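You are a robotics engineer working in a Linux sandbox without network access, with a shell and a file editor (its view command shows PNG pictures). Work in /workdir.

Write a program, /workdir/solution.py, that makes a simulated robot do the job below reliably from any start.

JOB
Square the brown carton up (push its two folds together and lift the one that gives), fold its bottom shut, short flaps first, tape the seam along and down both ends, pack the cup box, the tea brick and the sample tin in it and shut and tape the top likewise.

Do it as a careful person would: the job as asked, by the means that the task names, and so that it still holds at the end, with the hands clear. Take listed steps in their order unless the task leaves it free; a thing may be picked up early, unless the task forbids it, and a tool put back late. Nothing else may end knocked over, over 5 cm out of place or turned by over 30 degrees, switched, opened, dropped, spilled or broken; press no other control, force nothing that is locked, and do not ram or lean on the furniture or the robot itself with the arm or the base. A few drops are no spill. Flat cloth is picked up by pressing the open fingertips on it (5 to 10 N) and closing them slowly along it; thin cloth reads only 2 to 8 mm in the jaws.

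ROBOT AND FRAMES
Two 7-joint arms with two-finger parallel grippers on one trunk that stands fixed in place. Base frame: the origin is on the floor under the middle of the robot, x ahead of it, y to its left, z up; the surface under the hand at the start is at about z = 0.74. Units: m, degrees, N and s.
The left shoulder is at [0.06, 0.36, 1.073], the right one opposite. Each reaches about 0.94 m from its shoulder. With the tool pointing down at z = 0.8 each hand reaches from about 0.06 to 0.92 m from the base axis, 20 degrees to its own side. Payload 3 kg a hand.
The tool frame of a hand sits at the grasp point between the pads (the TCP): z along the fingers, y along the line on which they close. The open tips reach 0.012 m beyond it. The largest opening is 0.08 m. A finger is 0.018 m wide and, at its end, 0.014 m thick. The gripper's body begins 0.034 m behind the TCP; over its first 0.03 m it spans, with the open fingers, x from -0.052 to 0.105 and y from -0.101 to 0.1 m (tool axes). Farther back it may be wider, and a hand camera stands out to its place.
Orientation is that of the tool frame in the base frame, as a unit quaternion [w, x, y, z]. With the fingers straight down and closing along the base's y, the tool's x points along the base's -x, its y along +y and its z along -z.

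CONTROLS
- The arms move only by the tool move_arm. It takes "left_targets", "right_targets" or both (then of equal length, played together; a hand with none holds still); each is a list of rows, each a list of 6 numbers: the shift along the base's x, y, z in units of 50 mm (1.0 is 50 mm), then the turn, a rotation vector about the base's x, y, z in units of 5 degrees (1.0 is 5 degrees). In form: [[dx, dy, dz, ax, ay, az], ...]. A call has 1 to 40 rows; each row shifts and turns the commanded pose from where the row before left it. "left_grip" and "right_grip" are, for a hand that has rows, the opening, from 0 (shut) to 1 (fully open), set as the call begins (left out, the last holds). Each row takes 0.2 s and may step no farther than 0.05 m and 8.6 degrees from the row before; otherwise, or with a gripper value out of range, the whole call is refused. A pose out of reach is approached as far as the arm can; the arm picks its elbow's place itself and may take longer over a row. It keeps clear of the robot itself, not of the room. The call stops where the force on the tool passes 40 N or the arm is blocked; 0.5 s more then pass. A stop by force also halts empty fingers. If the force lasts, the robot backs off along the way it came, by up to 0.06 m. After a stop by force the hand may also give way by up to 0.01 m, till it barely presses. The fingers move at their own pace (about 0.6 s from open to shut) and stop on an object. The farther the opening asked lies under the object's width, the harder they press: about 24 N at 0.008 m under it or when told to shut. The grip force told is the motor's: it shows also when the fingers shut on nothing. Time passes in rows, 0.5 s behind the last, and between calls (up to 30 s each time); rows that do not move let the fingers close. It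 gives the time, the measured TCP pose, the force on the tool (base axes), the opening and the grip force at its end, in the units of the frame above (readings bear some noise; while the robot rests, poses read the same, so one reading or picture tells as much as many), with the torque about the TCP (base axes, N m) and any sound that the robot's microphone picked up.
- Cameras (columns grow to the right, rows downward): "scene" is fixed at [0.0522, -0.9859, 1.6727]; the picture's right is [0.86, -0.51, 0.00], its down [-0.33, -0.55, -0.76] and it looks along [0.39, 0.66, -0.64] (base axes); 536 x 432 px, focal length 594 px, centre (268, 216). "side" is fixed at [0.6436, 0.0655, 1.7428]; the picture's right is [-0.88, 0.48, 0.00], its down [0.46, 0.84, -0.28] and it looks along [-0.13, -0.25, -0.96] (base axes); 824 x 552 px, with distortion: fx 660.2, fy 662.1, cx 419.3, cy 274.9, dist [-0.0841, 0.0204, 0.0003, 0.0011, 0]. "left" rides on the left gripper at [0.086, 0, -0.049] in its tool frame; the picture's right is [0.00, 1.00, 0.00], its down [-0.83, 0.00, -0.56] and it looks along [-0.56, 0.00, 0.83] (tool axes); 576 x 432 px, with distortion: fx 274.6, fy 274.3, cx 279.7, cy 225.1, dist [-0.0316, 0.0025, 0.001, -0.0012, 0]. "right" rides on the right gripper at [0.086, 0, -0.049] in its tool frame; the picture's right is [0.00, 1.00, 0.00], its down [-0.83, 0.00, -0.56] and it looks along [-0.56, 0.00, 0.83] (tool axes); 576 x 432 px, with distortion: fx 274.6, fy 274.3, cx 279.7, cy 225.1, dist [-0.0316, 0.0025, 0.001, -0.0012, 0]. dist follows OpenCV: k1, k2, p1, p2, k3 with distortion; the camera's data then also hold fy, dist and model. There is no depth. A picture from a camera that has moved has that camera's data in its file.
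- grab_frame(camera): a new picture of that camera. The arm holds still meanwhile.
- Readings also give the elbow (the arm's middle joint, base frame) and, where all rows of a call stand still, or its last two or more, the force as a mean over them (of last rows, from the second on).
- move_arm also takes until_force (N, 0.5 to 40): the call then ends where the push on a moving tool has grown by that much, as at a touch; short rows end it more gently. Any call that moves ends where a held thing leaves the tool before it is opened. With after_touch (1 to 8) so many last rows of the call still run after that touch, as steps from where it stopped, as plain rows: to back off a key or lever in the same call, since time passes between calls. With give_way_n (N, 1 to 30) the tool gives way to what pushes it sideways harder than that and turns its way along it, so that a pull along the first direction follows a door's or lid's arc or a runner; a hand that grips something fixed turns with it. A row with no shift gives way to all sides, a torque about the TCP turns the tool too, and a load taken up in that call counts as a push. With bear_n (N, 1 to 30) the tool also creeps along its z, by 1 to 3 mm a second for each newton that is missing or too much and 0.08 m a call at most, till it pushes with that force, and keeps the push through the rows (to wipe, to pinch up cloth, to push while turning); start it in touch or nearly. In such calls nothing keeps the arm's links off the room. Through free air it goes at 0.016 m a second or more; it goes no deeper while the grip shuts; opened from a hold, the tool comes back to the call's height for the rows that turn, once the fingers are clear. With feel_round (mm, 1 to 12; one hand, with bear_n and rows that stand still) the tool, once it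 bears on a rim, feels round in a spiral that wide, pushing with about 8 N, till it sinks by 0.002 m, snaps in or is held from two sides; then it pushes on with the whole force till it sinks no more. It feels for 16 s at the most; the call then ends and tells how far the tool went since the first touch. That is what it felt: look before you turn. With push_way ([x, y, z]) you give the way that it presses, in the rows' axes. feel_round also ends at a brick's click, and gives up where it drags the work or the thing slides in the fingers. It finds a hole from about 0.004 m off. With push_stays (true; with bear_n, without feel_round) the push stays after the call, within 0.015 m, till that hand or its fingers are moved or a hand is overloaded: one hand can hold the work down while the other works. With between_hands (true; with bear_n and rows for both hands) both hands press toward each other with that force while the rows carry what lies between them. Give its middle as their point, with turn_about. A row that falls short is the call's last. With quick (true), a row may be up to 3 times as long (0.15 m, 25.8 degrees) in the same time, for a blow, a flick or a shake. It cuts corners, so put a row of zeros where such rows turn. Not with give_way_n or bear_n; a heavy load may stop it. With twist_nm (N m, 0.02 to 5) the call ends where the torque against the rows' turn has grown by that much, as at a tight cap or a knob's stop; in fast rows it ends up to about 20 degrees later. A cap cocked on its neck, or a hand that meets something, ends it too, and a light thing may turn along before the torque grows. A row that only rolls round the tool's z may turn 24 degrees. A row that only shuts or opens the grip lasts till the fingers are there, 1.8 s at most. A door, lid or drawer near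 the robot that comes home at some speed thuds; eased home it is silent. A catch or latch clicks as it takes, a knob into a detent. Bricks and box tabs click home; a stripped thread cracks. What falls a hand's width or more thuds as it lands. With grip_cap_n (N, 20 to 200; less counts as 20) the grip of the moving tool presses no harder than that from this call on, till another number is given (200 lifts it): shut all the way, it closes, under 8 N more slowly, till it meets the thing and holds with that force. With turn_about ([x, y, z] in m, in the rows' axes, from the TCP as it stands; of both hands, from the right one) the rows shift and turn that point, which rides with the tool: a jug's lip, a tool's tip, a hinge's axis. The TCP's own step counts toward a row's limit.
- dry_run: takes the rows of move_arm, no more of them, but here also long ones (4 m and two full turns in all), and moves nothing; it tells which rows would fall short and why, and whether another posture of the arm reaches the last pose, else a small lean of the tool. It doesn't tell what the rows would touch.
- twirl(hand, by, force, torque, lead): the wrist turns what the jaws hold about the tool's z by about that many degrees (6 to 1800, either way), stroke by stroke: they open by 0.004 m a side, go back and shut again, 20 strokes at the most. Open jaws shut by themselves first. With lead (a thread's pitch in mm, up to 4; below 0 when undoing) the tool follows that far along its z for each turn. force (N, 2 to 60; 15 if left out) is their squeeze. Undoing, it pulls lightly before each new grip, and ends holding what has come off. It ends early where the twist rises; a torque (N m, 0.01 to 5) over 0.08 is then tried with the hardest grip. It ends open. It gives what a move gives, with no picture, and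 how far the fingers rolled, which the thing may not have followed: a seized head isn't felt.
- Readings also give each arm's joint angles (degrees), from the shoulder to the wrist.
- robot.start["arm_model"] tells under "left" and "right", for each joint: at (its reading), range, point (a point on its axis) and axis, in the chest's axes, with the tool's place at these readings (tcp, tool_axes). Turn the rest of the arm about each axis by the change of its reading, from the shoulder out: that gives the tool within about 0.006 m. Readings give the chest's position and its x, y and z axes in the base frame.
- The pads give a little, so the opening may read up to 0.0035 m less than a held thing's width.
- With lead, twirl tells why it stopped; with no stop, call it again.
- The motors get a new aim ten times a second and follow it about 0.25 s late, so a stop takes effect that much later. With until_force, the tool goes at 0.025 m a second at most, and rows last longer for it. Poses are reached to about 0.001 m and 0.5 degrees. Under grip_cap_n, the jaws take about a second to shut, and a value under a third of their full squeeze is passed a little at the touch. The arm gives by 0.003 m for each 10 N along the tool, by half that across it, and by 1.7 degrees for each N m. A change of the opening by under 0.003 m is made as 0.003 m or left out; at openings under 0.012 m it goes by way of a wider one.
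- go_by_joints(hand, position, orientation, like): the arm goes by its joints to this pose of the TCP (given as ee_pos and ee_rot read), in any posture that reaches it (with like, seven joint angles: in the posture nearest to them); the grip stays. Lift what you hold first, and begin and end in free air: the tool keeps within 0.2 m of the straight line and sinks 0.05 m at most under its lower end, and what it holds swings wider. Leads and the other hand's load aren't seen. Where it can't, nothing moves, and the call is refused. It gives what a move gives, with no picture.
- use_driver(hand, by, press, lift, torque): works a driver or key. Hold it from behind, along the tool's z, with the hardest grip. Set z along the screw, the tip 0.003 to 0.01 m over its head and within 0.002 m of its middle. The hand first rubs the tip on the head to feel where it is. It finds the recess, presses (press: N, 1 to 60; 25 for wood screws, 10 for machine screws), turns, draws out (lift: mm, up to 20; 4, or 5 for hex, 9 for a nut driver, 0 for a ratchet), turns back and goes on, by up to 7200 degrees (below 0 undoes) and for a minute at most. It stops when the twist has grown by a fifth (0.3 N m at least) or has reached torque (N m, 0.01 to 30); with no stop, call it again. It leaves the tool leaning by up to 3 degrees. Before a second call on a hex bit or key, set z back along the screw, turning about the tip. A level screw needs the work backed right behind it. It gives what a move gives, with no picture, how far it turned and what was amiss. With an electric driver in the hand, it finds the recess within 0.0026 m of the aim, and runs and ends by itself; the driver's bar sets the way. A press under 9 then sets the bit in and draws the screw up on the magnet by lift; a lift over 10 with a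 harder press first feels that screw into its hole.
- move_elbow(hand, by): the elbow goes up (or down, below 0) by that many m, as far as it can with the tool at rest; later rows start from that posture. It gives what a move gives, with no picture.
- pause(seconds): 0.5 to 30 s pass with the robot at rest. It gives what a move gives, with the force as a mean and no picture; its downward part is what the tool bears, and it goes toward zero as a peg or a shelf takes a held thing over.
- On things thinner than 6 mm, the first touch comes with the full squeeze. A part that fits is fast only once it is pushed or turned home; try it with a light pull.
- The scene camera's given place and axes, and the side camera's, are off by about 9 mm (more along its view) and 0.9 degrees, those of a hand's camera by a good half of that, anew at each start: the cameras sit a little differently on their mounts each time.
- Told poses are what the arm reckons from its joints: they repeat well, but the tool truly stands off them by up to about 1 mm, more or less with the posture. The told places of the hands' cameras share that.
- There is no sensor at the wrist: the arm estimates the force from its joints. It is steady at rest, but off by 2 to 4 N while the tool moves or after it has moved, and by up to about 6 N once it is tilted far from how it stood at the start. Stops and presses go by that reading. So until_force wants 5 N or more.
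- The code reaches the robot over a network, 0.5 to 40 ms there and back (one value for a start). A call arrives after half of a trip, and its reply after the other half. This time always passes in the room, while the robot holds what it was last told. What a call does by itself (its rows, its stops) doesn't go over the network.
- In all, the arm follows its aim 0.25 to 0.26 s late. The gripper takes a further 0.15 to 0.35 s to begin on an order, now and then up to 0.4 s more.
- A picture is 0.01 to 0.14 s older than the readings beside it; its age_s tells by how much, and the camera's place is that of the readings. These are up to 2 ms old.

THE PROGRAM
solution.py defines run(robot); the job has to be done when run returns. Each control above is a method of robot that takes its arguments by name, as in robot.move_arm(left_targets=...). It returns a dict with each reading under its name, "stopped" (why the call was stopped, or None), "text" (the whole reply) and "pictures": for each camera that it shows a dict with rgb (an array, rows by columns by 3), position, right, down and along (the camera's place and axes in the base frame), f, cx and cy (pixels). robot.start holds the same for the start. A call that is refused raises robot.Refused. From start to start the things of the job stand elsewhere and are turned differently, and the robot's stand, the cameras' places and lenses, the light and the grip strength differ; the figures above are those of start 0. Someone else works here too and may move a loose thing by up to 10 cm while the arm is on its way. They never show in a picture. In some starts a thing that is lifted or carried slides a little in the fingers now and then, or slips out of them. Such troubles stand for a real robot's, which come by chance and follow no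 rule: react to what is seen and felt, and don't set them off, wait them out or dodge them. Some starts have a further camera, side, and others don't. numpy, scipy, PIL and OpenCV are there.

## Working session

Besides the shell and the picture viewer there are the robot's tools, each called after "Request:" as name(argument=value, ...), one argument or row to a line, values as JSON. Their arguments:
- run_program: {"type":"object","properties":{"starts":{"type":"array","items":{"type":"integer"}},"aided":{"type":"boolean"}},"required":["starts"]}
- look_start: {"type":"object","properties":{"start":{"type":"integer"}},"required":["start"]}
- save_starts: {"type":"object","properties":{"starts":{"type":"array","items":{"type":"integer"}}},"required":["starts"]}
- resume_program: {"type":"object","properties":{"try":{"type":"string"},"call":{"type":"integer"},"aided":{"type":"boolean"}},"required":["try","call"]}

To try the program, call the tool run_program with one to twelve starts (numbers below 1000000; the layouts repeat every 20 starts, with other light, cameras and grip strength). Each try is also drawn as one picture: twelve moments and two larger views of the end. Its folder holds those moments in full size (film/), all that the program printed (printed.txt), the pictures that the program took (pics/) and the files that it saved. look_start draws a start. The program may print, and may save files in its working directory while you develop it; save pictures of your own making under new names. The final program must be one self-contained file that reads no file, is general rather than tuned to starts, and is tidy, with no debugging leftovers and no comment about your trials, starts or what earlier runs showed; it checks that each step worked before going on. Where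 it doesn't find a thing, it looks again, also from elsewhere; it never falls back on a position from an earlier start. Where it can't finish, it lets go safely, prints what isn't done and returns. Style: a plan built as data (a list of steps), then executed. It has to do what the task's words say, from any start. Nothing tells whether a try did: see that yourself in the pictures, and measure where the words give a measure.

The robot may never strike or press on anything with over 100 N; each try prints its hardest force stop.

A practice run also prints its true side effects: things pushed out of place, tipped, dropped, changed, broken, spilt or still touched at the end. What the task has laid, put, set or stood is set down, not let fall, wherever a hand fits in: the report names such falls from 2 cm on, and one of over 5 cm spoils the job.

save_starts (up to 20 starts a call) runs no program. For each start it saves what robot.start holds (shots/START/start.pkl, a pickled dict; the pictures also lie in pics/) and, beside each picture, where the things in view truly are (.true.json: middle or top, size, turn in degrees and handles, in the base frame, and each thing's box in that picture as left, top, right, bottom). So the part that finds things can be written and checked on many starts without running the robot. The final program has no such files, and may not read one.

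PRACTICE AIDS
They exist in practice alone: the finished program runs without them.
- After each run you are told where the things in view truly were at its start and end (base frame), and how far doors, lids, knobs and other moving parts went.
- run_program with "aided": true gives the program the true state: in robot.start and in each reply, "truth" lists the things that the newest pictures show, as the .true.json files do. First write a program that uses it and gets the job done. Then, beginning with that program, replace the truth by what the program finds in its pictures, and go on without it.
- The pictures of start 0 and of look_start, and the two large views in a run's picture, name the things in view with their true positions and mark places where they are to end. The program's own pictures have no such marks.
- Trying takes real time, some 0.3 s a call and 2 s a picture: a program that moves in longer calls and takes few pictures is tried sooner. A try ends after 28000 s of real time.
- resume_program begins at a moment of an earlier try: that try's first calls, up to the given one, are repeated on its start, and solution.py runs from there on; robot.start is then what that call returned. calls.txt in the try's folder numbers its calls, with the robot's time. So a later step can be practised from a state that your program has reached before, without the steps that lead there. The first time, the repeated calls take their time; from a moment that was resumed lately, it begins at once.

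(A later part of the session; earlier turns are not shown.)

Request:
run_program(
  starts=[84,85,86,87,88,89,90,91,92,93,94,95],
  aided=true,
)

```text
start 84: the program ran to its end; ended at 834 s after 395 calls; force stops 0; side effects: cup box was let fall 4 cm into its place; sample tin was let fall 4 cm into its place; picture: runs/080_start84/film.png
truly, at the start (base frame, m): brown carton middle [0.436, -0.173, 0.742], turned -62.0 degrees; cup box middle [0.354, 0.088, 0.762], turned -161.0 degrees; brown carton inside top [0.392, -0.196, 0.813], turned -62.0 degrees; tea brick middle [0.478, 0.023, 0.753], turned 61.0 degrees; sample tin middle [0.589, 0.126, 0.762], turned 29.0 degrees; brown carton back wall middle [0.501, -0.296, 0.751], turned to 178.0 degrees (shut 90.0, open 0.0); brown carton back bottom flap middle [0.421, -0.339, 0.751], turned to 0.0 degrees (shut 90.0, open 0.0); brown carton back top flap middle [0.582, -0.253, 0.751], turned to 0.0 degrees (shut 90.0, open 0.0); brown carton right bottom flap middle [0.438, -0.364, 0.744], turned to -0.0 degrees (shut 90.0, open 0.0); brown carton left wall middle [0.421, -0.146, 0.748], turned to 2.0 degrees (shut 90.0, open 0.0); brown carton front bottom flap middle [0.355, -0.216, 0.742], turned to 0.0 degrees (shut 90.0, open 0.0); brown carton left bottom flap middle [0.344, -0.187, 0.748], turned to 0.0 degrees (shut 90.0, open 0.0); brown carton front top flap middle [0.516, -0.13, 0.742], turned to 0.0 degrees (shut 90.0, open 0.0); brown carton left top flap middle [0.499, -0.105, 0.748], turned to 0.0 degrees (shut 90.0, open 0.0); small caddy middle [0.523, 0.265, 0.765], turned 90.0 degrees; celadon strainer middle [0.605, 0.295, 0.752], turned 90.0 degrees
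truly, at the end (base frame, m): brown carton middle [0.522, -0.097, 0.797], turned -153.0 degrees; cup box middle [0.516, -0.023, 0.769], turned 28.0 degrees; brown carton inside top [0.489, -0.033, 0.748], turned -153.0 degrees; tea brick middle [0.48, -0.038, 0.801], turned 118.0 degrees; sample tin middle [0.431, -0.064, 0.769], turned -19.0 degrees; brown carton right top flap middle [0.427, -0.063, 0.849], turned to 90.0 degrees (shut 90.0, open 0.0); brown carton left top flap middle [0.546, -0.005, 0.849], turned to 90.0 degrees (shut 90.0, open 0.0); brown carton front top flap middle [0.506, -0.065, 0.853], turned to 90.3 degrees (shut 90.0, open 0.0); brown carton back top flap middle [0.468, -0.003, 0.853], turned to 90.3 degrees (shut 90.0, open 0.0); brown carton right wall middle [0.396, -0.08, 0.797], turned to 87.7 degrees (shut 90.0, open 0.0); brown carton left wall middle [0.577, 0.012, 0.797], turned to 87.7 degrees (shut 90.0, open 0.0); brown carton back wall middle [0.452, 0.029, 0.797], turned to 92.3 degrees (shut 90.0, open 0.0); small caddy middle [0.523, 0.265, 0.765], turned 90.0 degrees; brown carton left bottom flap middle [0.546, -0.005, 0.745], turned to 89.7 degrees (shut 90.0, open 0.0); celadon strainer middle [0.605, 0.295, 0.752], turned 90.0 degrees; brown carton front bottom flap middle [0.506, -0.065, 0.742], turned to 90.0 degrees (shut 90.0, open 0.0)
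truly, parts that move: brown carton back wall turns from 90 (shut) to 0 (open) degrees: 178 at the start, 45 to 178 on the way, 92.3 at the end; brown carton back bottom flap turns from 90 (shut) to 0 (open) degrees: 0 at the start, -0.3 to 90.4 on the way, 90 at the end; brown carton back top flap turns from 90 (shut) to 0 (open) degrees: 0 at the start, -97.1 to 90.4 on the way, 90.3 at the end; brown carton right bottom flap turns from 90 (shut) to 0 (open) degrees: -0 at the start, -0 to 150.1 on the way, 89.7 at the end; brown carton left wall turns from 90 (shut) to 0 (open) degrees: 2 at the start, 2 to 135 on the way, 87.7 at the end; brown carton front bottom flap turns from 90 (shut) to 0 (open) degrees: 0 at the start, -0.1 to 90.4 on the way, 90 at the end; brown carton left bottom flap turns from 90 (shut) to 0 (open) degrees: 0 at the start, 0 to 149.6 on the way, 89.7 at the end; brown carton front top flap turns from 90 (shut) to 0 (open) degrees: 0 at the start, -98.4 to 90.4 on the way, 90.3 at the end
All steps are done.

start 85: the program ran to its end; ended at 739 s after 354 calls; force stops 0; side effects: cup box was let fall 2 cm into its place; sample tin was let fall 4 cm into its place; picture: runs/080_start85/film.png
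truly, at the start (base frame, m): brown carton middle [0.433, 0.02, 0.742], turned -72.0 degrees; cup box middle [0.402, 0.328, 0.762], turned -169.0 degrees; brown carton inside top [0.386, 0.005, 0.813], turned -72.0 degrees; tea brick middle [0.498, 0.201, 0.753], turned -138.0 degrees; sample tin middle [0.643, 0.142, 0.762], turned -63.0 degrees; small caddy middle [0.473, 0.415, 0.765], turned 90.0 degrees; celadon cup middle [0.395, 0.47, 0.755], turned 90.0 degrees; brown carton back wall middle [0.476, -0.113, 0.751], turned to 178.0 degrees (shut 90.0, open 0.0); caddy stopper middle [0.473, 0.49, 0.751], turned 90.0 degrees; celadon strainer middle [0.555, 0.445, 0.752], turned 90.0 degrees; clay lid rest middle [0.32, 0.425, 0.753], turned 90.0 degrees; brown carton back top flap middle [0.563, -0.085, 0.751], turned to 0.0 degrees (shut 90.0, open 0.0); brown carton right wall middle [0.486, -0.142, 0.744], turned to 2.0 degrees (shut 90.0, open 0.0); brown carton back bottom flap middle [0.389, -0.141, 0.751], turned to 0.0 degrees (shut 90.0, open 0.0); brown carton right top flap middle [0.569, -0.115, 0.744], turned to -0.0 degrees (shut 90.0, open 0.0); brown carton right bottom flap middle [0.402, -0.168, 0.744], turned to -0.0 degrees (shut 90.0, open 0.0)
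truly, at the end (base frame, m): brown carton middle [0.52, -0.072, 0.797], turned -153.0 degrees; brown carton inside top [0.488, -0.008, 0.748], turned -153.0 degrees; tea brick middle [0.478, -0.011, 0.801], turned -63.0 degrees; sample tin middle [0.434, -0.039, 0.769], turned -126.0 degrees; brown carton left top flap middle [0.545, 0.02, 0.849], turned to 90.0 degrees (shut 90.0, open 0.0); brown carton right top flap middle [0.426, -0.038, 0.849], turned to 90.0 degrees (shut 90.0, open 0.0); brown carton back top flap middle [0.467, 0.022, 0.853], turned to 90.3 degrees (shut 90.0, open 0.0); brown carton front top flap middle [0.504, -0.04, 0.853], turned to 90.3 degrees (shut 90.0, open 0.0); brown carton left wall middle [0.576, 0.037, 0.797], turned to 87.7 degrees (shut 90.0, open 0.0); brown carton right wall middle [0.394, -0.055, 0.797], turned to 87.7 degrees (shut 90.0, open 0.0); brown carton back wall middle [0.451, 0.054, 0.797], turned to 92.3 degrees (shut 90.0, open 0.0); red tape gun middle [0.475, -0.306, 0.769], turned -6.0 degrees; brown carton left bottom flap middle [0.545, 0.02, 0.745], turned to 89.7 degrees (shut 90.0, open 0.0); brown carton back bottom flap middle [0.467, 0.022, 0.742], turned to 90.0 degrees (shut 90.0, open 0.0); brown carton front bottom flap middle [0.504, -0.04, 0.742], turned to 90.0 degrees (shut 90.0, open 0.0); small caddy middle [0.473, 0.415, 0.765], turned 90.0 degrees
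truly, parts that move: brown carton back wall turns from 90 (shut) to 0 (open) degrees: 178 at the start, 45 to 178 on the way, 92.3 at the end; brown carton back top flap turns from 90 (shut) to 0 (open) degrees: 0 at the start, -97.7 to 90.3 on the way, 90.3 at the end; brown carton right wall turns from 90 (shut) to 0 (open) degrees: 2 at the start, 2 to 135 on the way, 87.7 at the end; brown carton back bottom flap turns from 90 (shut) to 0 (open) degrees: 0 at the start, -0.4 to 90.4 on the way, 90 at the end; brown carton right top flap turns from 90 (shut) to 0 (open) degrees: -0 at the start, -4.7 to 143.6 on the way, 90 at the end; brown carton right bottom flap turns from 90 (shut) to 0 (open) degrees: -0 at the start, -0 to 150.1 on the way, 89.7 at the end; brown carton left wall turns from 90 (shut) to 0 (open) degrees: 2 at the start, 2 to 135 on the way, 87.7 at the end; brown carton left top flap turns from 90 (shut) to 0 (open) degrees: 0 at the start, -1.3 to 143.8 on the way, 90 at the end
All steps are done.

start 86: the program ran to its end; ended at 526 s after 286 calls; force stops 1, the hardest at 52 N; side effects: none; picture: runs/080_start86/film.png
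truly, at the start (base frame, m): brown carton middle [0.387, -0.196, 0.742], turned -69.0 degrees; cup box middle [0.391, 0.145, 0.762], turned -85.0 degrees; brown carton inside top [0.341, -0.214, 0.813], turned -69.0 degrees; tea brick middle [0.484, 0.025, 0.753], turned 131.0 degrees; sample tin middle [0.585, 0.166, 0.762], turned -101.0 degrees; brown carton back top flap middle [0.523, -0.293, 0.751], turned to 0.0 degrees (shut 90.0, open 0.0); brown carton back wall middle [0.437, -0.327, 0.751], turned to 178.0 degrees (shut 90.0, open 0.0); small caddy middle [0.473, 0.265, 0.765], turned 90.0 degrees; brown carton right wall middle [0.448, -0.355, 0.744], turned to 2.0 degrees (shut 90.0, open 0.0); brown carton left top flap middle [0.457, -0.136, 0.748], turned to 0.0 degrees (shut 90.0, open 0.0); brown carton back bottom flap middle [0.352, -0.36, 0.751], turned to 0.0 degrees (shut 90.0, open 0.0); leaflet middle [0.75, -0.264, 0.873], turned -95.0 degrees; brown carton right bottom flap middle [0.367, -0.386, 0.744], turned to -0.0 degrees (shut 90.0, open 0.0); brown carton front top flap middle [0.472, -0.163, 0.742], turned to 0.0 degrees (shut 90.0, open 0.0); celadon strainer middle [0.555, 0.295, 0.752], turned 90.0 degrees; brown carton left wall middle [0.376, -0.168, 0.748], turned to 2.0 degrees (shut 90.0, open 0.0)
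truly, at the end (base frame, m): brown carton middle [0.494, -0.098, 0.866], turned 27.0 degrees; cup box middle [0.389, 0.221, 0.762], turned -90.0 degrees; brown carton inside top [0.461, -0.035, 0.916], turned 27.0 degrees; tea brick middle [0.648, 0.217, 0.753], turned 90.0 degrees; sample tin middle [0.556, 0.198, 0.762], turned -86.0 degrees; red tape gun middle [0.339, -0.434, 0.767], turned -179.0 degrees; brown carton left bottom flap middle [0.406, -0.065, 0.918], turned to 90.2 degrees (shut 90.0, open 0.0); celadon pitcher middle [0.555, 0.39, 0.766], turned -90.0 degrees; leaflet middle [0.805, 0.23, 0.873], turned -90.0 degrees
truly, parts that move: brown carton back top flap turns from 90 (shut) to 0 (open) degrees: 0 at the start, -0.1 to 1.5 on the way, 1.1 at the end; brown carton back wall turns from 90 (shut) to 0 (open) degrees: 178 at the start, 45 to 178 on the way, 92.7 at the end; brown carton right wall turns from 90 (shut) to 0 (open) degrees: 2 at the start, 2 to 135 on the way, 87.3 at the end; brown carton left top flap turns from 90 (shut) to 0 (open) degrees: 0 at the start, 0 to 0 on the way, -0 at the end; brown carton back bottom flap turns from 90 (shut) to 0 (open) degrees: 0 at the start, 0 to 90.4 on the way, 90.3 at the end; brown carton right bottom flap turns from 90 (shut) to 0 (open) degrees: -0 at the start, -0 to 149.3 on the way, 90.1 at the end; brown carton front top flap turns from 90 (shut) to 0 (open) degrees: 0 at the start, -0.4 to 2.4 on the way, 1 at the end; brown carton left wall turns from 90 (shut) to 0 (open) degrees: 2 at the start, 2 to 135 on the way, 87.3 at the end
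tape the bottom: the tape gun slipped out of the fingers
have the tape gun out of the way: the tape gun was not found
have the tape gun out of the way: stopped in row 24 (right hand): the force on the tool passed its limit at 52 N (the readings are from after the stop); the commanded pose is now the measured one
have the tape gun out of the way: the right hand fell short of its aim
Not done: have the tape gun out of the way; set it straight; roll it onto its end; roll it upright; open its top wide; pack the cup box; pack the tea brick; pack the sample tin; fold the short top flaps; fold the long top flaps; set it for taping the top; tape the top; have the tape gun at its place

start 87: the program ran to its end; ended at 740 s after 357 calls; force stops 1, the hardest at 40 N; side effects: cup box was let fall 3 cm into its place; sample tin was let fall 4 cm into its place; picture: runs/080_start87/film.png
truly, at the start (base frame, m): brown carton middle [0.553, -0.133, 0.742], turned -88.0 degrees; cup box middle [0.451, 0.045, 0.762], turned 121.0 degrees; brown carton inside top [0.504, -0.135, 0.813], turned -88.0 degrees; tea brick middle [0.56, 0.068, 0.753], turned -93.0 degrees; sample tin middle [0.645, 0.033, 0.762], turned -83.0 degrees; brown carton back bottom flap middle [0.467, -0.276, 0.751], turned to 0.0 degrees (shut 90.0, open 0.0); brown carton right bottom flap middle [0.472, -0.306, 0.744], turned to -0.0 degrees (shut 90.0, open 0.0); brown carton back wall middle [0.558, -0.273, 0.751], turned to 178.0 degrees (shut 90.0, open 0.0); brown carton right wall middle [0.56, -0.303, 0.744], turned to 2.0 degrees (shut 90.0, open 0.0); brown carton front bottom flap middle [0.462, -0.136, 0.742], turned to 0.0 degrees (shut 90.0, open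 0.0); brown carton left bottom flap middle [0.465, -0.106, 0.748], turned to 0.0 degrees (shut 90.0, open 0.0); small caddy middle [0.573, 0.265, 0.765], turned 90.0 degrees; brown carton back top flap middle [0.65, -0.27, 0.751], turned to 0.0 degrees (shut 90.0, open 0.0); brown carton left wall middle [0.552, -0.103, 0.748], turned to 2.0 degrees (shut 90.0, open 0.0); brown carton right top flap middle [0.647, -0.3, 0.744], turned to -0.0 degrees (shut 90.0, open 0.0); celadon strainer middle [0.655, 0.295, 0.752], turned 90.0 degrees
truly, at the end (base frame, m): brown carton middle [0.525, -0.094, 0.797], turned -153.0 degrees; cup box middle [0.517, -0.019, 0.769], turned -152.0 degrees; brown carton inside top [0.492, -0.03, 0.748], turned -153.0 degrees; tea brick middle [0.482, -0.034, 0.801], turned -63.0 degrees; sample tin middle [0.435, -0.06, 0.769], turned -116.0 degrees; brown carton right top flap middle [0.43, -0.061, 0.849], turned to 90.0 degrees (shut 90.0, open 0.0); brown carton left top flap middle [0.549, -0.003, 0.849], turned to 90.0 degrees (shut 90.0, open 0.0); brown carton front top flap middle [0.508, -0.062, 0.853], turned to 90.3 degrees (shut 90.0, open 0.0); brown carton back top flap middle [0.47, -0.001, 0.853], turned to 90.3 degrees (shut 90.0, open 0.0); brown carton right wall middle [0.399, -0.078, 0.797], turned to 87.5 degrees (shut 90.0, open 0.0); brown carton left wall middle [0.58, 0.015, 0.797], turned to 87.5 degrees (shut 90.0, open 0.0); brown carton back wall middle [0.454, 0.031, 0.797], turned to 92.5 degrees (shut 90.0, open 0.0); small caddy middle [0.573, 0.265, 0.765], turned 90.0 degrees; brown carton left bottom flap middle [0.549, -0.003, 0.745], turned to 89.7 degrees (shut 90.0, open 0.0); celadon strainer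 middle [0.655, 0.295, 0.752], turned 90.0 degrees; celadon cup middle [0.495, 0.32, 0.755], turned 90.0 degrees
truly, parts that move: brown carton back bottom flap turns from 90 (shut) to 0 (open) degrees: 0 at the start, -0.2 to 90.3 on the way, 90 at the end; brown carton right bottom flap turns from 90 (shut) to 0 (open) degrees: -0 at the start, -0 to 149.3 on the way, 89.7 at the end; brown carton back wall turns from 90 (shut) to 0 (open) degrees: 178 at the start, 45 to 178 on the way, 92.5 at the end; brown carton right wall turns from 90 (shut) to 0 (open) degrees: 2 at the start, 2 to 135 on the way, 87.5 at the end; brown carton front bottom flap turns from 90 (shut) to 0 (open) degrees: 0 at the start, 0 to 90.3 on the way, 90 at the end; brown carton left bottom flap turns from 90 (shut) to 0 (open) degrees: 0 at the start, 0 to 149.7 on the way, 89.7 at the end; brown carton back top flap turns from 90 (shut) to 0 (open) degrees: 0 at the start, -98.7 to 90.3 on the way, 90.3 at the end; brown carton left wall turns from 90 (shut) to 0 (open) degrees: 2 at the start, 2 to 135 on the way, 87.5 at the end
open its top wide: stopped in row 9 (left hand): the force on the tool passed its limit at 40 N (the readings are from after the stop); the commanded pose is now the measured one
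All steps are done.

start 88: the program ran to its end; ended at 647 s after 308 calls; force stops 0; side effects: sample tin was let fall 4 cm into its place; picture: runs/080_start88/film.png
truly, at the start (base frame, m): brown carton middle [0.483, 0.077, 0.742], turned -83.0 degrees; cup box middle [0.354, 0.256, 0.762], turned 41.0 degrees; brown carton inside top [0.434, 0.07, 0.813], turned -83.0 degrees; tea brick middle [0.471, 0.273, 0.753], turned 115.0 degrees; sample tin middle [0.657, 0.276, 0.762], turned -41.0 degrees; small caddy middle [0.523, 0.415, 0.765], turned 90.0 degrees; caddy stopper middle [0.523, 0.49, 0.751], turned 90.0 degrees; celadon cup middle [0.445, 0.47, 0.755], turned 90.0 degrees; celadon strainer middle [0.605, 0.445, 0.752], turned 90.0 degrees; celadon pitcher middle [0.605, 0.54, 0.766], turned -90.0 degrees; celadon cup middle [0.445, 0.55, 0.755], turned 90.0 degrees; clay lid rest middle [0.37, 0.425, 0.753], turned 90.0 degrees; celadon cup middle [0.37, 0.51, 0.755], turned 90.0 degrees; bamboo scoop middle [0.673, 0.49, 0.747], turned -90.0 degrees; brown carton back bottom flap middle [0.41, -0.074, 0.751], turned to 0.0 degrees (shut 90.0, open 0.0); brown carton back wall middle [0.501, -0.062, 0.751], turned to 178.0 degrees (shut 90.0, open 0.0)
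truly, at the end (base frame, m): brown carton middle [0.525, -0.095, 0.797], turned -153.0 degrees; cup box middle [0.517, -0.021, 0.769], turned -153.0 degrees; brown carton inside top [0.492, -0.031, 0.748], turned -153.0 degrees; tea brick middle [0.483, -0.034, 0.801], turned 117.0 degrees; sample tin middle [0.438, -0.06, 0.769], turned -104.0 degrees; brown carton left top flap middle [0.549, -0.003, 0.849], turned to 90.0 degrees (shut 90.0, open 0.0); brown carton right top flap middle [0.43, -0.061, 0.849], turned to 90.0 degrees (shut 90.0, open 0.0); brown carton back top flap middle [0.471, -0.001, 0.853], turned to 90.3 degrees (shut 90.0, open 0.0); brown carton front top flap middle [0.509, -0.063, 0.853], turned to 90.3 degrees (shut 90.0, open 0.0); brown carton left wall middle [0.581, 0.014, 0.797], turned to 87.7 degrees (shut 90.0, open 0.0); brown carton right wall middle [0.399, -0.078, 0.797], turned to 87.7 degrees (shut 90.0, open 0.0); brown carton back wall middle [0.455, 0.031, 0.797], turned to 92.3 degrees (shut 90.0, open 0.0); brown carton left bottom flap middle [0.549, -0.003, 0.745], turned to 89.7 degrees (shut 90.0, open 0.0); brown carton back bottom flap middle [0.471, -0.001, 0.742], turned to 90.0 degrees (shut 90.0, open 0.0); brown carton front bottom flap middle [0.509, -0.063, 0.742], turned to 90.0 degrees (shut 90.0, open 0.0); red tape gun middle [0.48, -0.405, 0.769], turned 1.0 degrees
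truly, parts that move: brown carton back bottom flap turns from 90 (shut) to 0 (open) degrees: 0 at the start, -0.1 to 90.3 on the way, 90 at the end; brown carton back wall turns from 90 (shut) to 0 (open) degrees: 178 at the start, 45 to 178 on the way, 92.3 at the end; brown carton left bottom flap turns from 90 (shut) to 0 (open) degrees: 0 at the start, 0 to 149.5 on the way, 89.7 at the end; brown carton right bottom flap turns from 90 (shut) to 0 (open) degrees: -0 at the start, -0 to 149.7 on the way, 89.7 at the end; brown carton left wall turns from 90 (shut) to 0 (open) degrees: 2 at the start, 2 to 135 on the way, 87.7 at the end; brown carton front bottom flap turns from 90 (shut) to 0 (open) degrees: 0 at the start, -0.2 to 90.3 on the way, 90 at the end; brown carton right wall turns from 90 (shut) to 0 (open) degrees: 2 at the start, 2 to 135 on the way, 87.7 at the end; brown carton left top flap turns from 90 (shut) to 0 (open) degrees: 0 at the start, -1.5 to 143.8 on the way, 90 at the end
All steps are done.

start 89: the program ran to its end; ended at 690 s after 333 calls; force stops 0; side effects: cup box was let fall 4 cm into its place; sample tin was let fall 4 cm into its place; picture: runs/080_start89/film.png
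truly, at the start (base frame, m): brown carton middle [0.494, -0.015, 0.742], turned -83.0 degrees; cup box middle [0.445, 0.173, 0.762], turned -141.0 degrees; brown carton inside top [0.444, -0.021, 0.813], turned -83.0 degrees; tea brick middle [0.65, 0.197, 0.753], turned 31.0 degrees; sample tin middle [0.755, 0.118, 0.762], turned -88.0 degrees; small caddy middle [0.573, 0.365, 0.765], turned 90.0 degrees; celadon cup middle [0.495, 0.42, 0.755], turned 90.0 degrees; caddy stopper middle [0.573, 0.44, 0.751], turned 90.0 degrees; celadon strainer middle [0.655, 0.395, 0.752], turned 90.0 degrees; clay lid rest middle [0.42, 0.375, 0.753], turned 90.0 degrees; celadon pitcher middle [0.655, 0.49, 0.766], turned -90.0 degrees; celadon cup middle [0.495, 0.5, 0.755], turned 90.0 degrees; celadon cup middle [0.42, 0.46, 0.755], turned 90.0 degrees; brown carton back wall middle [0.51, -0.154, 0.751], turned to 178.0 degrees (shut 90.0, open 0.0); brown carton right wall middle [0.513, -0.184, 0.744], turned to 2.0 degrees (shut 90.0, open 0.0); brown carton back top flap middle [0.601, -0.144, 0.751], turned to 0.0 degrees (shut 90.0, open 0.0)
truly, at the end (base frame, m): brown carton middle [0.524, -0.096, 0.797], turned -153.0 degrees; cup box middle [0.516, -0.023, 0.769], turned 27.0 degrees; brown carton inside top [0.491, -0.032, 0.748], turned -153.0 degrees; tea brick middle [0.484, -0.038, 0.802], turned 117.0 degrees; sample tin middle [0.438, -0.062, 0.769], turned 162.0 degrees; brown carton right top flap middle [0.429, -0.062, 0.849], turned to 90.0 degrees (shut 90.0, open 0.0); brown carton left top flap middle [0.548, -0.005, 0.849], turned to 90.0 degrees (shut 90.0, open 0.0); brown carton back top flap middle [0.47, -0.002, 0.853], turned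 to 90.3 degrees (shut 90.0, open 0.0); brown carton front top flap middle [0.508, -0.064, 0.853], turned to 90.3 degrees (shut 90.0, open 0.0); brown carton right wall middle [0.398, -0.079, 0.797], turned to 87.6 degrees (shut 90.0, open 0.0); brown carton left wall middle [0.579, 0.013, 0.797], turned to 87.6 degrees (shut 90.0, open 0.0); brown carton back wall middle [0.454, 0.029, 0.797], turned to 92.4 degrees (shut 90.0, open 0.0); brown carton left bottom flap middle [0.548, -0.005, 0.745], turned to 89.7 degrees (shut 90.0, open 0.0); brown carton front bottom flap middle [0.508, -0.064, 0.742], turned to 90.0 degrees (shut 90.0, open 0.0); brown carton back bottom flap middle [0.47, -0.002, 0.742], turned to 90.0 degrees (shut 90.0, open 0.0); small caddy middle [0.573, 0.365, 0.765], turned 90.0 degrees
truly, parts that move: brown carton back wall turns from 90 (shut) to 0 (open) degrees: 178 at the start, 45 to 178 on the way, 92.4 at the end; brown carton right wall turns from 90 (shut) to 0 (open) degrees: 2 at the start, 2 to 135 on the way, 87.6 at the end; brown carton back top flap turns from 90 (shut) to 0 (open) degrees: 0 at the start, -98 to 90.3 on the way, 90.3 at the end; brown carton back bottom flap turns from 90 (shut) to 0 (open) degrees: 0 at the start, -0.7 to 90.3 on the way, 90 at the end; brown carton right bottom flap turns from 90 (shut) to 0 (open) degrees: -0 at the start, -0 to 150 on the way, 89.7 at the end; brown carton front bottom flap turns from 90 (shut) to 0 (open) degrees: 0 at the start, -0.1 to 90.3 on the way, 90 at the end; brown carton right top flap turns from 90 (shut) to 0 (open) degrees: -0 at the start, -3.5 to 143.6 on the way, 90 at the end; brown carton left wall turns from 90 (shut) to 0 (open) degrees: 2 at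 the start, 2 to 135 on the way, 87.6 at the end
All steps are done.

start 90: the program ran to its end; ended at 729 s after 341 calls; force stops 0; side effects: cup box was let fall 4 cm into its place; sample tin was let fall 4 cm into its place; picture: runs/080_start90/film.png
truly, at the start (base frame, m): brown carton middle [0.517, -0.262, 0.742], turned -91.0 degrees; cup box middle [0.328, 0.006, 0.762], turned -3.0 degrees; brown carton inside top [0.468, -0.261, 0.813], turned -91.0 degrees; tea brick middle [0.51, 0.041, 0.753], turned -78.0 degrees; sample tin middle [0.609, -0.065, 0.762], turned 31.0 degrees; brown carton back bottom flap middle [0.424, -0.401, 0.751], turned to 0.0 degrees (shut 90.0, open 0.0); brown carton back wall middle [0.515, -0.402, 0.751], turned to 178.0 degrees (shut 90.0, open 0.0); brown carton front bottom flap middle [0.426, -0.261, 0.742], turned to 0.0 degrees (shut 90.0, open 0.0); brown carton left bottom flap middle [0.43, -0.231, 0.748], turned to 0.0 degrees (shut 90.0, open 0.0); small caddy middle [0.473, 0.215, 0.765], turned 90.0 degrees; brown carton back top flap middle [0.607, -0.403, 0.751], turned to 0.0 degrees (shut 90.0, open 0.0); brown carton left wall middle [0.518, -0.232, 0.748], turned to 2.0 degrees (shut 90.0, open 0.0); red tape gun middle [0.52, -0.601, 0.769], turned 5.0 degrees; celadon strainer middle [0.555, 0.245, 0.752], turned 90.0 degrees; brown carton front top flap middle [0.609, -0.263, 0.742], turned to 0.0 degrees (shut 90.0, open 0.0); brown carton left top flap middle [0.605, -0.233, 0.748], turned to 0.0 degrees (shut 90.0, open 0.0)
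truly, at the end (base frame, m): brown carton middle [0.524, -0.094, 0.797], turned -153.0 degrees; cup box middle [0.519, -0.019, 0.769], turned 27.0 degrees; brown carton inside top [0.492, -0.03, 0.748], turned -153.0 degrees; tea brick middle [0.483, -0.035, 0.801], turned -63.0 degrees; sample tin middle [0.432, -0.064, 0.769], turned 43.0 degrees; brown carton left top flap middle [0.549, -0.003, 0.849], turned to 90.0 degrees (shut 90.0, open 0.0); brown carton right top flap middle [0.43, -0.06, 0.849], turned to 90.0 degrees (shut 90.0, open 0.0); brown carton back top flap middle [0.47, -0.001, 0.853], turned to 90.3 degrees (shut 90.0, open 0.0); brown carton front top flap middle [0.508, -0.063, 0.853], turned to 90.3 degrees (shut 90.0, open 0.0); brown carton left wall middle [0.58, 0.015, 0.797], turned to 87.5 degrees (shut 90.0, open 0.0); brown carton right wall middle [0.398, -0.078, 0.797], turned to 87.5 degrees (shut 90.0, open 0.0); brown carton back wall middle [0.454, 0.031, 0.797], turned to 92.5 degrees (shut 90.0, open 0.0); small caddy middle [0.473, 0.215, 0.765], turned 90.0 degrees; celadon strainer middle [0.555, 0.245, 0.752], turned 90.0 degrees; leaflet middle [0.804, 0.18, 0.873], turned -90.0 degrees; brown carton left bottom flap middle [0.549, -0.003, 0.745], turned to 89.7 degrees (shut 90.0, open 0.0)
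truly, parts that move: brown carton back bottom flap turns from 90 (shut) to 0 (open) degrees: 0 at the start, 0 to 90.4 on the way, 90 at the end; brown carton back wall turns from 90 (shut) to 0 (open) degrees: 178 at the start, 45 to 178 on the way, 92.5 at the end; brown carton front bottom flap turns from 90 (shut) to 0 (open) degrees: 0 at the start, 0 to 90.3 on the way, 90 at the end; brown carton left bottom flap turns from 90 (shut) to 0 (open) degrees: 0 at the start, 0 to 149.8 on the way, 89.7 at the end; brown carton back top flap turns from 90 (shut) to 0 (open) degrees: 0 at the start, -98.5 to 90.3 on the way, 90.3 at the end; brown carton left wall turns from 90 (shut) to 0 (open) degrees: 2 at the start, 2 to 135 on the way, 87.5 at the end; brown carton front top flap turns from 90 (shut) to 0 (open) degrees: 0 at the start, -98.6 to 90.3 on the way, 90.3 at the end; brown carton left top flap turns from 90 (shut) to 0 (open) degrees: 0 at the start, -2.5 to 144 on the way, 90 at the end
All steps are done.

start 91: the program ran to its end; ended at 721 s after 349 calls; force stops 0; side effects: cup box was let fall 2 cm into its place; sample tin was let fall 3 cm into its place; picture: runs/080_start91/film.png
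truly, at the start (base frame, m): brown carton middle [0.501, -0.207, 0.742], turned -127.0 degrees; cup box middle [0.354, 0.072, 0.762], turned 87.0 degrees; brown carton inside top [0.461, -0.177, 0.813], turned -127.0 degrees; tea brick middle [0.503, -0.024, 0.753], turned 109.0 degrees; sample tin middle [0.626, -0.018, 0.762], turned 88.0 degrees; leaflet middle [0.804, 0.18, 0.873], turned -90.0 degrees; brown carton back top flap middle [0.489, -0.373, 0.751], turned to 0.0 degrees (shut 90.0, open 0.0); brown carton right top flap middle [0.468, -0.395, 0.744], turned to -0.0 degrees (shut 90.0, open 0.0); leaflet middle [0.762, -0.331, 0.873], turned -88.0 degrees; red tape gun middle [0.465, -0.579, 0.769], turned 11.0 degrees; brown carton back wall middle [0.417, -0.318, 0.751], turned to 178.0 degrees (shut 90.0, open 0.0); celadon strainer middle [0.555, 0.245, 0.752], turned 90.0 degrees; brown carton front top flap middle [0.574, -0.262, 0.742], turned to 0.0 degrees (shut 90.0, open 0.0); brown carton right wall middle [0.398, -0.343, 0.744], turned to 2.0 degrees (shut 90.0, open 0.0); bamboo scoop middle [0.623, 0.29, 0.747], turned -90.0 degrees; brown carton left top flap middle [0.589, -0.235, 0.748], turned to 0.0 degrees (shut 90.0, open 0.0)
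truly, at the end (base frame, m): brown carton middle [0.501, -0.095, 0.797], turned -153.0 degrees; cup box middle [0.496, -0.02, 0.769], turned -152.0 degrees; brown carton inside top [0.469, -0.031, 0.748], turned -153.0 degrees; tea brick middle [0.458, -0.033, 0.801], turned 117.0 degrees; sample tin middle [0.412, -0.063, 0.769], turned 11.0 degrees; brown carton left top flap middle [0.526, -0.003, 0.849], turned to 90.0 degrees (shut 90.0, open 0.0); brown carton right top flap middle [0.407, -0.061, 0.849], turned to 90.0 degrees (shut 90.0, open 0.0); brown carton back top flap middle [0.447, -0.001, 0.853], turned to 90.3 degrees (shut 90.0, open 0.0); brown carton front top flap middle [0.485, -0.063, 0.853], turned to 90.3 degrees (shut 90.0, open 0.0); brown carton right wall middle [0.375, -0.078, 0.797], turned to 87.6 degrees (shut 90.0, open 0.0); brown carton left wall middle [0.557, 0.015, 0.797], turned to 87.6 degrees (shut 90.0, open 0.0); brown carton back wall middle [0.431, 0.031, 0.797], turned to 92.4 degrees (shut 90.0, open 0.0); small caddy middle [0.473, 0.215, 0.765], turned 90.0 degrees; celadon strainer middle [0.555, 0.245, 0.752], turned 90.0 degrees; brown carton left bottom flap middle [0.526, -0.003, 0.745], turned to 89.7 degrees (shut 90.0, open 0.0); caddy stopper middle [0.473, 0.29, 0.751], turned 90.0 degrees
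truly, parts that move: brown carton back top flap turns from 90 (shut) to 0 (open) degrees: 0 at the start, -96.4 to 90.3 on the way, 90.3 at the end; brown carton right top flap turns from 90 (shut) to 0 (open) degrees: -0 at the start, -4.1 to 143.5 on the way, 90 at the end; brown carton back wall turns from 90 (shut) to 0 (open) degrees: 178 at the start, 45 to 178 on the way, 92.4 at the end; brown carton front top flap turns from 90 (shut) to 0 (open) degrees: 0 at the start, -97.5 to 90.3 on the way, 90.3 at the end; brown carton right wall turns from 90 (shut) to 0 (open) degrees: 2 at the start, 2 to 135 on the way, 87.6 at the end; brown carton left top flap turns from 90 (shut) to 0 (open) degrees: 0 at the start, -1.5 to 144.1 on the way, 90 at the end; brown carton back bottom flap turns from 90 (shut) to 0 (open) degrees: 0 at the start, -1.3 to 90.3 on the way, 90 at the end; brown carton right bottom flap turns from 90 (shut) to 0 (open) degrees: -0 at the start, -0 to 149.6 on the way, 89.7 at the end
All steps are done.

start 92: the program ran to its end; ended at 742 s after 358 calls; force stops 0; side effects: cup box was let fall 3 cm into its place; sample tin was let fall 3 cm into its place; picture: runs/080_start92/film.png
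truly, at the start (base frame, m): brown carton middle [0.48, -0.124, 0.742], turned 12.0 degrees; cup box middle [0.399, 0.124, 0.762], turned 77.0 degrees; brown carton inside top [0.49, -0.172, 0.813], turned 12.0 degrees; tea brick middle [0.494, 0.164, 0.753], turned -94.0 degrees; sample tin middle [0.687, 0.106, 0.762], turned -46.0 degrees; brown carton left bottom flap middle [0.468, -0.216, 0.748], turned to 0.0 degrees (shut 90.0, open 0.0); brown carton front bottom flap middle [0.499, -0.213, 0.742], turned to 0.0 degrees (shut 90.0, open 0.0); red tape gun middle [0.536, -0.42, 0.769], turned 24.0 degrees; brown carton left wall middle [0.45, -0.13, 0.748], turned to 2.0 degrees (shut 90.0, open 0.0); brown carton back bottom flap middle [0.635, -0.184, 0.751], turned to 0.0 degrees (shut 90.0, open 0.0); brown carton back wall middle [0.616, -0.095, 0.751], turned to 178.0 degrees (shut 90.0, open 0.0); small caddy middle [0.523, 0.365, 0.765], turned 90.0 degrees; brown carton left top flap middle [0.432, -0.045, 0.748], turned to 0.0 degrees (shut 90.0, open 0.0); brown carton back top flap middle [0.598, -0.006, 0.751], turned to 0.0 degrees (shut 90.0, open 0.0); brown carton front top flap middle [0.461, -0.035, 0.742], turned to 0.0 degrees (shut 90.0, open 0.0); celadon strainer middle [0.605, 0.395, 0.752], turned 90.0 degrees
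truly, at the end (base frame, m): brown carton middle [0.525, -0.095, 0.797], turned -153.0 degrees; cup box middle [0.521, -0.02, 0.769], turned 26.0 degrees; brown carton inside top [0.492, -0.031, 0.748], turned -153.0 degrees; tea brick middle [0.483, -0.034, 0.801], turned -63.0 degrees; sample tin middle [0.44, -0.063, 0.769], turned -79.0 degrees; brown carton left top flap middle [0.549, -0.004, 0.849], turned to 90.0 degrees (shut 90.0, open 0.0); brown carton right top flap middle [0.43, -0.062, 0.849], turned to 90.0 degrees (shut 90.0, open 0.0); brown carton back top flap middle [0.471, -0.002, 0.853], turned to 90.3 degrees (shut 90.0, open 0.0); brown carton front top flap middle [0.508, -0.063, 0.853], turned to 90.3 degrees (shut 90.0, open 0.0); brown carton left wall middle [0.58, 0.014, 0.797], turned to 87.7 degrees (shut 90.0, open 0.0); brown carton right wall middle [0.399, -0.079, 0.797], turned to 87.7 degrees (shut 90.0, open 0.0); brown carton back wall middle [0.454, 0.03, 0.797], turned to 92.3 degrees (shut 90.0, open 0.0); brown carton left bottom flap middle [0.549, -0.004, 0.745], turned to 89.7 degrees (shut 90.0, open 0.0); brown carton back bottom flap middle [0.471, -0.002, 0.742], turned to 90.0 degrees (shut 90.0, open 0.0); brown carton front bottom flap middle [0.508, -0.063, 0.742], turned to 90.0 degrees (shut 90.0, open 0.0); small caddy middle [0.523, 0.365, 0.765], turned 90.0 degrees
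truly, parts that move: brown carton left bottom flap turns from 90 (shut) to 0 (open) degrees: 0 at the start, 0 to 149.7 on the way, 89.7 at the end; brown carton front bottom flap turns from 90 (shut) to 0 (open) degrees: 0 at the start, -1.4 to 90.3 on the way, 90 at the end; brown carton left wall turns from 90 (shut) to 0 (open) degrees: 2 at the start, 2 to 135 on the way, 87.7 at the end; brown carton back bottom flap turns from 90 (shut) to 0 (open) degrees: 0 at the start, 0 to 90.4 on the way, 90 at the end; brown carton back wall turns from 90 (shut) to 0 (open) degrees: 178 at the start, 45 to 178 on the way, 92.3 at the end; brown carton left top flap turns from 90 (shut) to 0 (open) degrees: 0 at the start, -1.6 to 143.8 on the way, 90 at the end; brown carton back top flap turns from 90 (shut) to 0 (open) degrees: 0 at the start, -97.8 to 90.3 on the way, 90.3 at the end; brown carton front top flap turns from 90 (shut) to 0 (open) degrees: 0 at the start, -97.7 to 90.4 on the way, 90.3 at the end
All steps are done.

start 93: the program ran to its end; ended at 705 s after 332 calls; force stops 0; side effects: cup box was let fall 3 cm into its place; sample tin was let fall 4 cm into its place; picture: runs/080_start93/film.png
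truly, at the start (base frame, m): brown carton middle [0.484, -0.242, 0.742], turned -135.0 degrees; cup box middle [0.355, 0.09, 0.762], turned 20.0 degrees; brown carton inside top [0.449, -0.207, 0.813], turned -135.0 degrees; tea brick middle [0.525, -0.01, 0.753], turned 78.0 degrees; sample tin middle [0.53, 0.101, 0.762], turned 121.0 degrees; brown carton front top flap middle [0.549, -0.307, 0.742], turned to 0.0 degrees (shut 90.0, open 0.0); brown carton back top flap middle [0.45, -0.406, 0.751], turned to 0.0 degrees (shut 90.0, open 0.0); leaflet middle [0.793, -0.426, 0.873], turned -97.0 degrees; brown carton left top flap middle [0.567, -0.283, 0.748], turned to 0.0 degrees (shut 90.0, open 0.0); brown carton right top flap middle [0.426, -0.424, 0.744], turned to -0.0 degrees (shut 90.0, open 0.0); brown carton back wall middle [0.385, -0.341, 0.751], turned to 178.0 degrees (shut 90.0, open 0.0); brown carton left wall middle [0.505, -0.221, 0.748], turned to 2.0 degrees (shut 90.0, open 0.0); brown carton right wall middle [0.364, -0.363, 0.744], turned to 2.0 degrees (shut 90.0, open 0.0); small caddy middle [0.473, 0.215, 0.765], turned 90.0 degrees; red tape gun middle [0.464, -0.633, 0.769], turned 5.0 degrees; clay lid rest middle [0.32, 0.225, 0.753], turned 90.0 degrees
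truly, at the end (base frame, m): brown carton middle [0.523, -0.132, 0.797], turned -153.0 degrees; cup box middle [0.514, -0.056, 0.769], turned -153.0 degrees; brown carton inside top [0.491, -0.068, 0.748], turned -153.0 degrees; tea brick middle [0.482, -0.072, 0.801], turned 117.0 degrees; sample tin middle [0.432, -0.098, 0.769], turned 27.0 degrees; brown carton right top flap middle [0.429, -0.098, 0.849], turned to 90.0 degrees (shut 90.0, open 0.0); brown carton left top flap middle [0.548, -0.041, 0.849], turned to 90.0 degrees (shut 90.0, open 0.0); brown carton front top flap middle [0.507, -0.1, 0.853], turned to 90.3 degrees (shut 90.0, open 0.0); brown carton back top flap middle [0.47, -0.038, 0.853], turned to 90.3 degrees (shut 90.0, open 0.0); brown carton right wall middle [0.398, -0.115, 0.797], turned to 87.6 degrees (shut 90.0, open 0.0); brown carton left wall middle [0.579, -0.023, 0.797], turned to 87.6 degrees (shut 90.0, open 0.0); brown carton back wall middle [0.454, -0.007, 0.797], turned to 92.4 degrees (shut 90.0, open 0.0); small caddy middle [0.473, 0.215, 0.765], turned 90.0 degrees; celadon strainer middle [0.555, 0.245, 0.752], turned 90.0 degrees; leaflet middle [0.804, 0.18, 0.873], turned -90.0 degrees; brown carton left bottom flap middle [0.548, -0.041, 0.745], turned to 89.7 degrees (shut 90.0, open 0.0)
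truly, parts that move: brown carton front top flap turns from 90 (shut) to 0 (open) degrees: 0 at the start, -96.4 to 90.3 on the way, 90.3 at the end; brown carton back top flap turns from 90 (shut) to 0 (open) degrees: 0 at the start, -98.7 to 90.3 on the way, 90.3 at the end; brown carton left top flap turns from 90 (shut) to 0 (open) degrees: 0 at the start, -1.6 to 143.9 on the way, 90 at the end; brown carton right top flap turns from 90 (shut) to 0 (open) degrees: -0 at the start, -4.7 to 143.5 on the way, 90 at the end; brown carton back wall turns from 90 (shut) to 0 (open) degrees: 178 at the start, 45 to 178 on the way, 92.4 at the end; brown carton left wall turns from 90 (shut) to 0 (open) degrees: 2 at the start, 2 to 135 on the way, 87.6 at the end; brown carton right wall turns from 90 (shut) to 0 (open) degrees: 2 at the start, 2 to 135 on the way, 87.6 at the end; brown carton back bottom flap turns from 90 (shut) to 0 (open) degrees: 0 at the start, -0.4 to 90.3 on the way, 90 at the end
All steps are done.

start 94: the program ran to its end; ended at 716 s after 346 calls; force stops 0; side effects: cup box was let fall 3 cm into its place; sample tin was let fall 3 cm into its place; picture: runs/080_start94/film.png
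truly, at the start (base frame, m): brown carton middle [0.601, -0.07, 0.742], turned -146.0 degrees; cup box middle [0.435, 0.171, 0.762], turned -105.0 degrees; brown carton inside top [0.573, -0.029, 0.813], turned -146.0 degrees; tea brick middle [0.55, 0.175, 0.753], turned -93.0 degrees; sample tin middle [0.643, 0.28, 0.762], turned 3.0 degrees; small caddy middle [0.573, 0.365, 0.765], turned 90.0 degrees; brown carton back wall middle [0.485, -0.148, 0.751], turned to 178.0 degrees (shut 90.0, open 0.0); brown carton back top flap middle [0.535, -0.224, 0.751], turned to 0.0 degrees (shut 90.0, open 0.0); brown carton front top flap middle [0.652, -0.146, 0.742], turned to 0.0 degrees (shut 90.0, open 0.0); brown carton left top flap middle [0.675, -0.126, 0.748], turned to 0.0 degrees (shut 90.0, open 0.0); brown carton left wall middle [0.626, -0.054, 0.748], turned to 2.0 degrees (shut 90.0, open 0.0); caddy stopper middle [0.573, 0.44, 0.751], turned 90.0 degrees; celadon cup middle [0.495, 0.42, 0.755], turned 90.0 degrees; celadon strainer middle [0.655, 0.395, 0.752], turned 90.0 degrees; brown carton right top flap middle [0.508, -0.238, 0.744], turned to -0.0 degrees (shut 90.0, open 0.0); brown carton right wall middle [0.459, -0.165, 0.744], turned to 2.0 degrees (shut 90.0, open 0.0)
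truly, at the end (base frame, m): brown carton middle [0.523, -0.096, 0.797], turned -153.0 degrees; cup box middle [0.517, -0.021, 0.769], turned 27.0 degrees; brown carton inside top [0.491, -0.032, 0.748], turned -153.0 degrees; tea brick middle [0.481, -0.035, 0.801], turned -63.0 degrees; sample tin middle [0.437, -0.062, 0.769], turned -15.0 degrees; brown carton right top flap middle [0.428, -0.061, 0.849], turned to 90.0 degrees (shut 90.0, open 0.0); brown carton left top flap middle [0.548, -0.004, 0.849], turned to 90.0 degrees (shut 90.0, open 0.0); brown carton front top flap middle [0.507, -0.064, 0.853], turned to 90.3 degrees (shut 90.0, open 0.0); brown carton back top flap middle [0.469, -0.002, 0.853], turned to 90.3 degrees (shut 90.0, open 0.0); brown carton right wall middle [0.397, -0.079, 0.797], turned to 87.6 degrees (shut 90.0, open 0.0); brown carton left wall middle [0.579, 0.013, 0.797], turned to 87.6 degrees (shut 90.0, open 0.0); brown carton back wall middle [0.453, 0.03, 0.797], turned to 92.4 degrees (shut 90.0, open 0.0); brown carton left bottom flap middle [0.548, -0.004, 0.745], turned to 89.7 degrees (shut 90.0, open 0.0); brown carton front bottom flap middle [0.507, -0.064, 0.742], turned to 90.0 degrees (shut 90.0, open 0.0); brown carton back bottom flap middle [0.469, -0.002, 0.742], turned to 90.0 degrees (shut 90.0, open 0.0); small caddy middle [0.573, 0.365, 0.765], turned 90.0 degrees
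truly, parts that move: brown carton back wall turns from 90 (shut) to 0 (open) degrees: 178 at the start, 45 to 178 on the way, 92.4 at the end; brown carton back top flap turns from 90 (shut) to 0 (open) degrees: 0 at the start, -97.2 to 90.3 on the way, 90.3 at the end; brown carton front top flap turns from 90 (shut) to 0 (open) degrees: 0 at the start, -97.9 to 90.3 on the way, 90.3 at the end; brown carton left top flap turns from 90 (shut) to 0 (open) degrees: 0 at the start, -1.5 to 144.1 on the way, 90 at the end; brown carton left wall turns from 90 (shut) to 0 (open) degrees: 2 at the start, 2 to 135 on the way, 87.6 at the end; brown carton right top flap turns from 90 (shut) to 0 (open) degrees: -0 at the start, -4.8 to 143.5 on the way, 90 at the end; brown carton right wall turns from 90 (shut) to 0 (open) degrees: 2 at the start, 2 to 135 on the way, 87.6 at the end; brown carton right bottom flap turns from 90 (shut) to 0 (open) degrees: -0 at the start, -0 to 149.4 on the way, 89.7 at the end
square the carton up: the right hand fell short of its aim
All steps are done.

start 95: the program ran to its end; ended at 664 s after 313 calls; force stops 0; side effects: cup box was let fall 4 cm into its place; sample tin was let fall 4 cm into its place; picture: runs/080_start95/film.png
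truly, at the start (base frame, m): brown carton middle [0.5, 0.001, 0.742], turned -93.0 degrees; cup box middle [0.567, 0.316, 0.762], turned -6.0 degrees; brown carton inside top [0.451, 0.004, 0.813], turned -93.0 degrees; tea brick middle [0.655, 0.188, 0.753], turned 141.0 degrees; sample tin middle [0.442, 0.283, 0.762], turned 162.0 degrees; brown carton back bottom flap middle [0.401, -0.133, 0.751], turned to 0.0 degrees (shut 90.0, open 0.0); small caddy middle [0.523, 0.415, 0.765], turned 90.0 degrees; brown carton front bottom flap middle [0.409, 0.007, 0.742], turned to 0.0 degrees (shut 90.0, open 0.0); brown carton left bottom flap middle [0.415, 0.037, 0.748], turned to 0.0 degrees (shut 90.0, open 0.0); celadon cup middle [0.445, 0.47, 0.755], turned 90.0 degrees; brown carton back wall middle [0.492, -0.138, 0.751], turned to 178.0 degrees (shut 90.0, open 0.0); brown carton left wall middle [0.502, 0.031, 0.748], turned to 2.0 degrees (shut 90.0, open 0.0); caddy stopper middle [0.523, 0.49, 0.751], turned 90.0 degrees; clay lid rest middle [0.37, 0.425, 0.753], turned 90.0 degrees; brown carton right wall middle [0.491, -0.169, 0.744], turned to 2.0 degrees (shut 90.0, open 0.0); celadon cup middle [0.445, 0.55, 0.755], turned 90.0 degrees
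truly, at the end (base frame, m): brown carton middle [0.524, -0.096, 0.797], turned -153.0 degrees; cup box middle [0.519, -0.02, 0.769], turned 27.0 degrees; brown carton inside top [0.491, -0.032, 0.748], turned -153.0 degrees; tea brick middle [0.482, -0.036, 0.801], turned 117.0 degrees; sample tin middle [0.435, -0.062, 0.769], turned 98.0 degrees; brown carton right top flap middle [0.429, -0.062, 0.849], turned to 90.0 degrees (shut 90.0, open 0.0); brown carton left top flap middle [0.548, -0.004, 0.849], turned to 90.0 degrees (shut 90.0, open 0.0); brown carton front top flap middle [0.508, -0.064, 0.853], turned to 90.3 degrees (shut 90.0, open 0.0); brown carton back top flap middle [0.47, -0.002, 0.853], turned to 90.3 degrees (shut 90.0, open 0.0); brown carton right wall middle [0.398, -0.079, 0.797], turned to 87.7 degrees (shut 90.0, open 0.0); brown carton left wall middle [0.579, 0.014, 0.797], turned to 87.7 degrees (shut 90.0, open 0.0); brown carton back wall middle [0.454, 0.03, 0.797], turned to 92.3 degrees (shut 90.0, open 0.0); brown carton left bottom flap middle [0.548, -0.004, 0.745], turned to 89.7 degrees (shut 90.0, open 0.0); brown carton front bottom flap middle [0.508, -0.064, 0.742], turned to 90.0 degrees (shut 90.0, open 0.0); brown carton back bottom flap middle [0.47, -0.002, 0.742], turned to 90.0 degrees (shut 90.0, open 0.0); red tape gun middle [0.576, -0.359, 0.769], turned 0.0 degrees
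truly, parts that move: brown carton back bottom flap turns from 90 (shut) to 0 (open) degrees: 0 at the start, -0.5 to 90.4 on the way, 90 at the end; brown carton front bottom flap turns from 90 (shut) to 0 (open) degrees: 0 at the start, 0 to 90.3 on the way, 90 at the end; brown carton left bottom flap turns from 90 (shut) to 0 (open) degrees: 0 at the start, 0 to 149.8 on the way, 89.7 at the end; brown carton back wall turns from 90 (shut) to 0 (open) degrees: 178 at the start, 45 to 178 on the way, 92.3 at the end; brown carton left wall turns from 90 (shut) to 0 (open) degrees: 2 at the start, 2 to 135 on the way, 87.7 at the end; brown carton right wall turns from 90 (shut) to 0 (open) degrees: 2 at the start, 2 to 135 on the way, 87.7 at the end; brown carton right bottom flap turns from 90 (shut) to 0 (open) degrees: -0 at the start, -0 to 149.2 on the way, 89.7 at the end; brown carton back top flap turns from 90 (shut) to 0 (open) degrees: 0 at the start, -98.2 to 90.3 on the way, 90.3 at the end
All steps are done.
```

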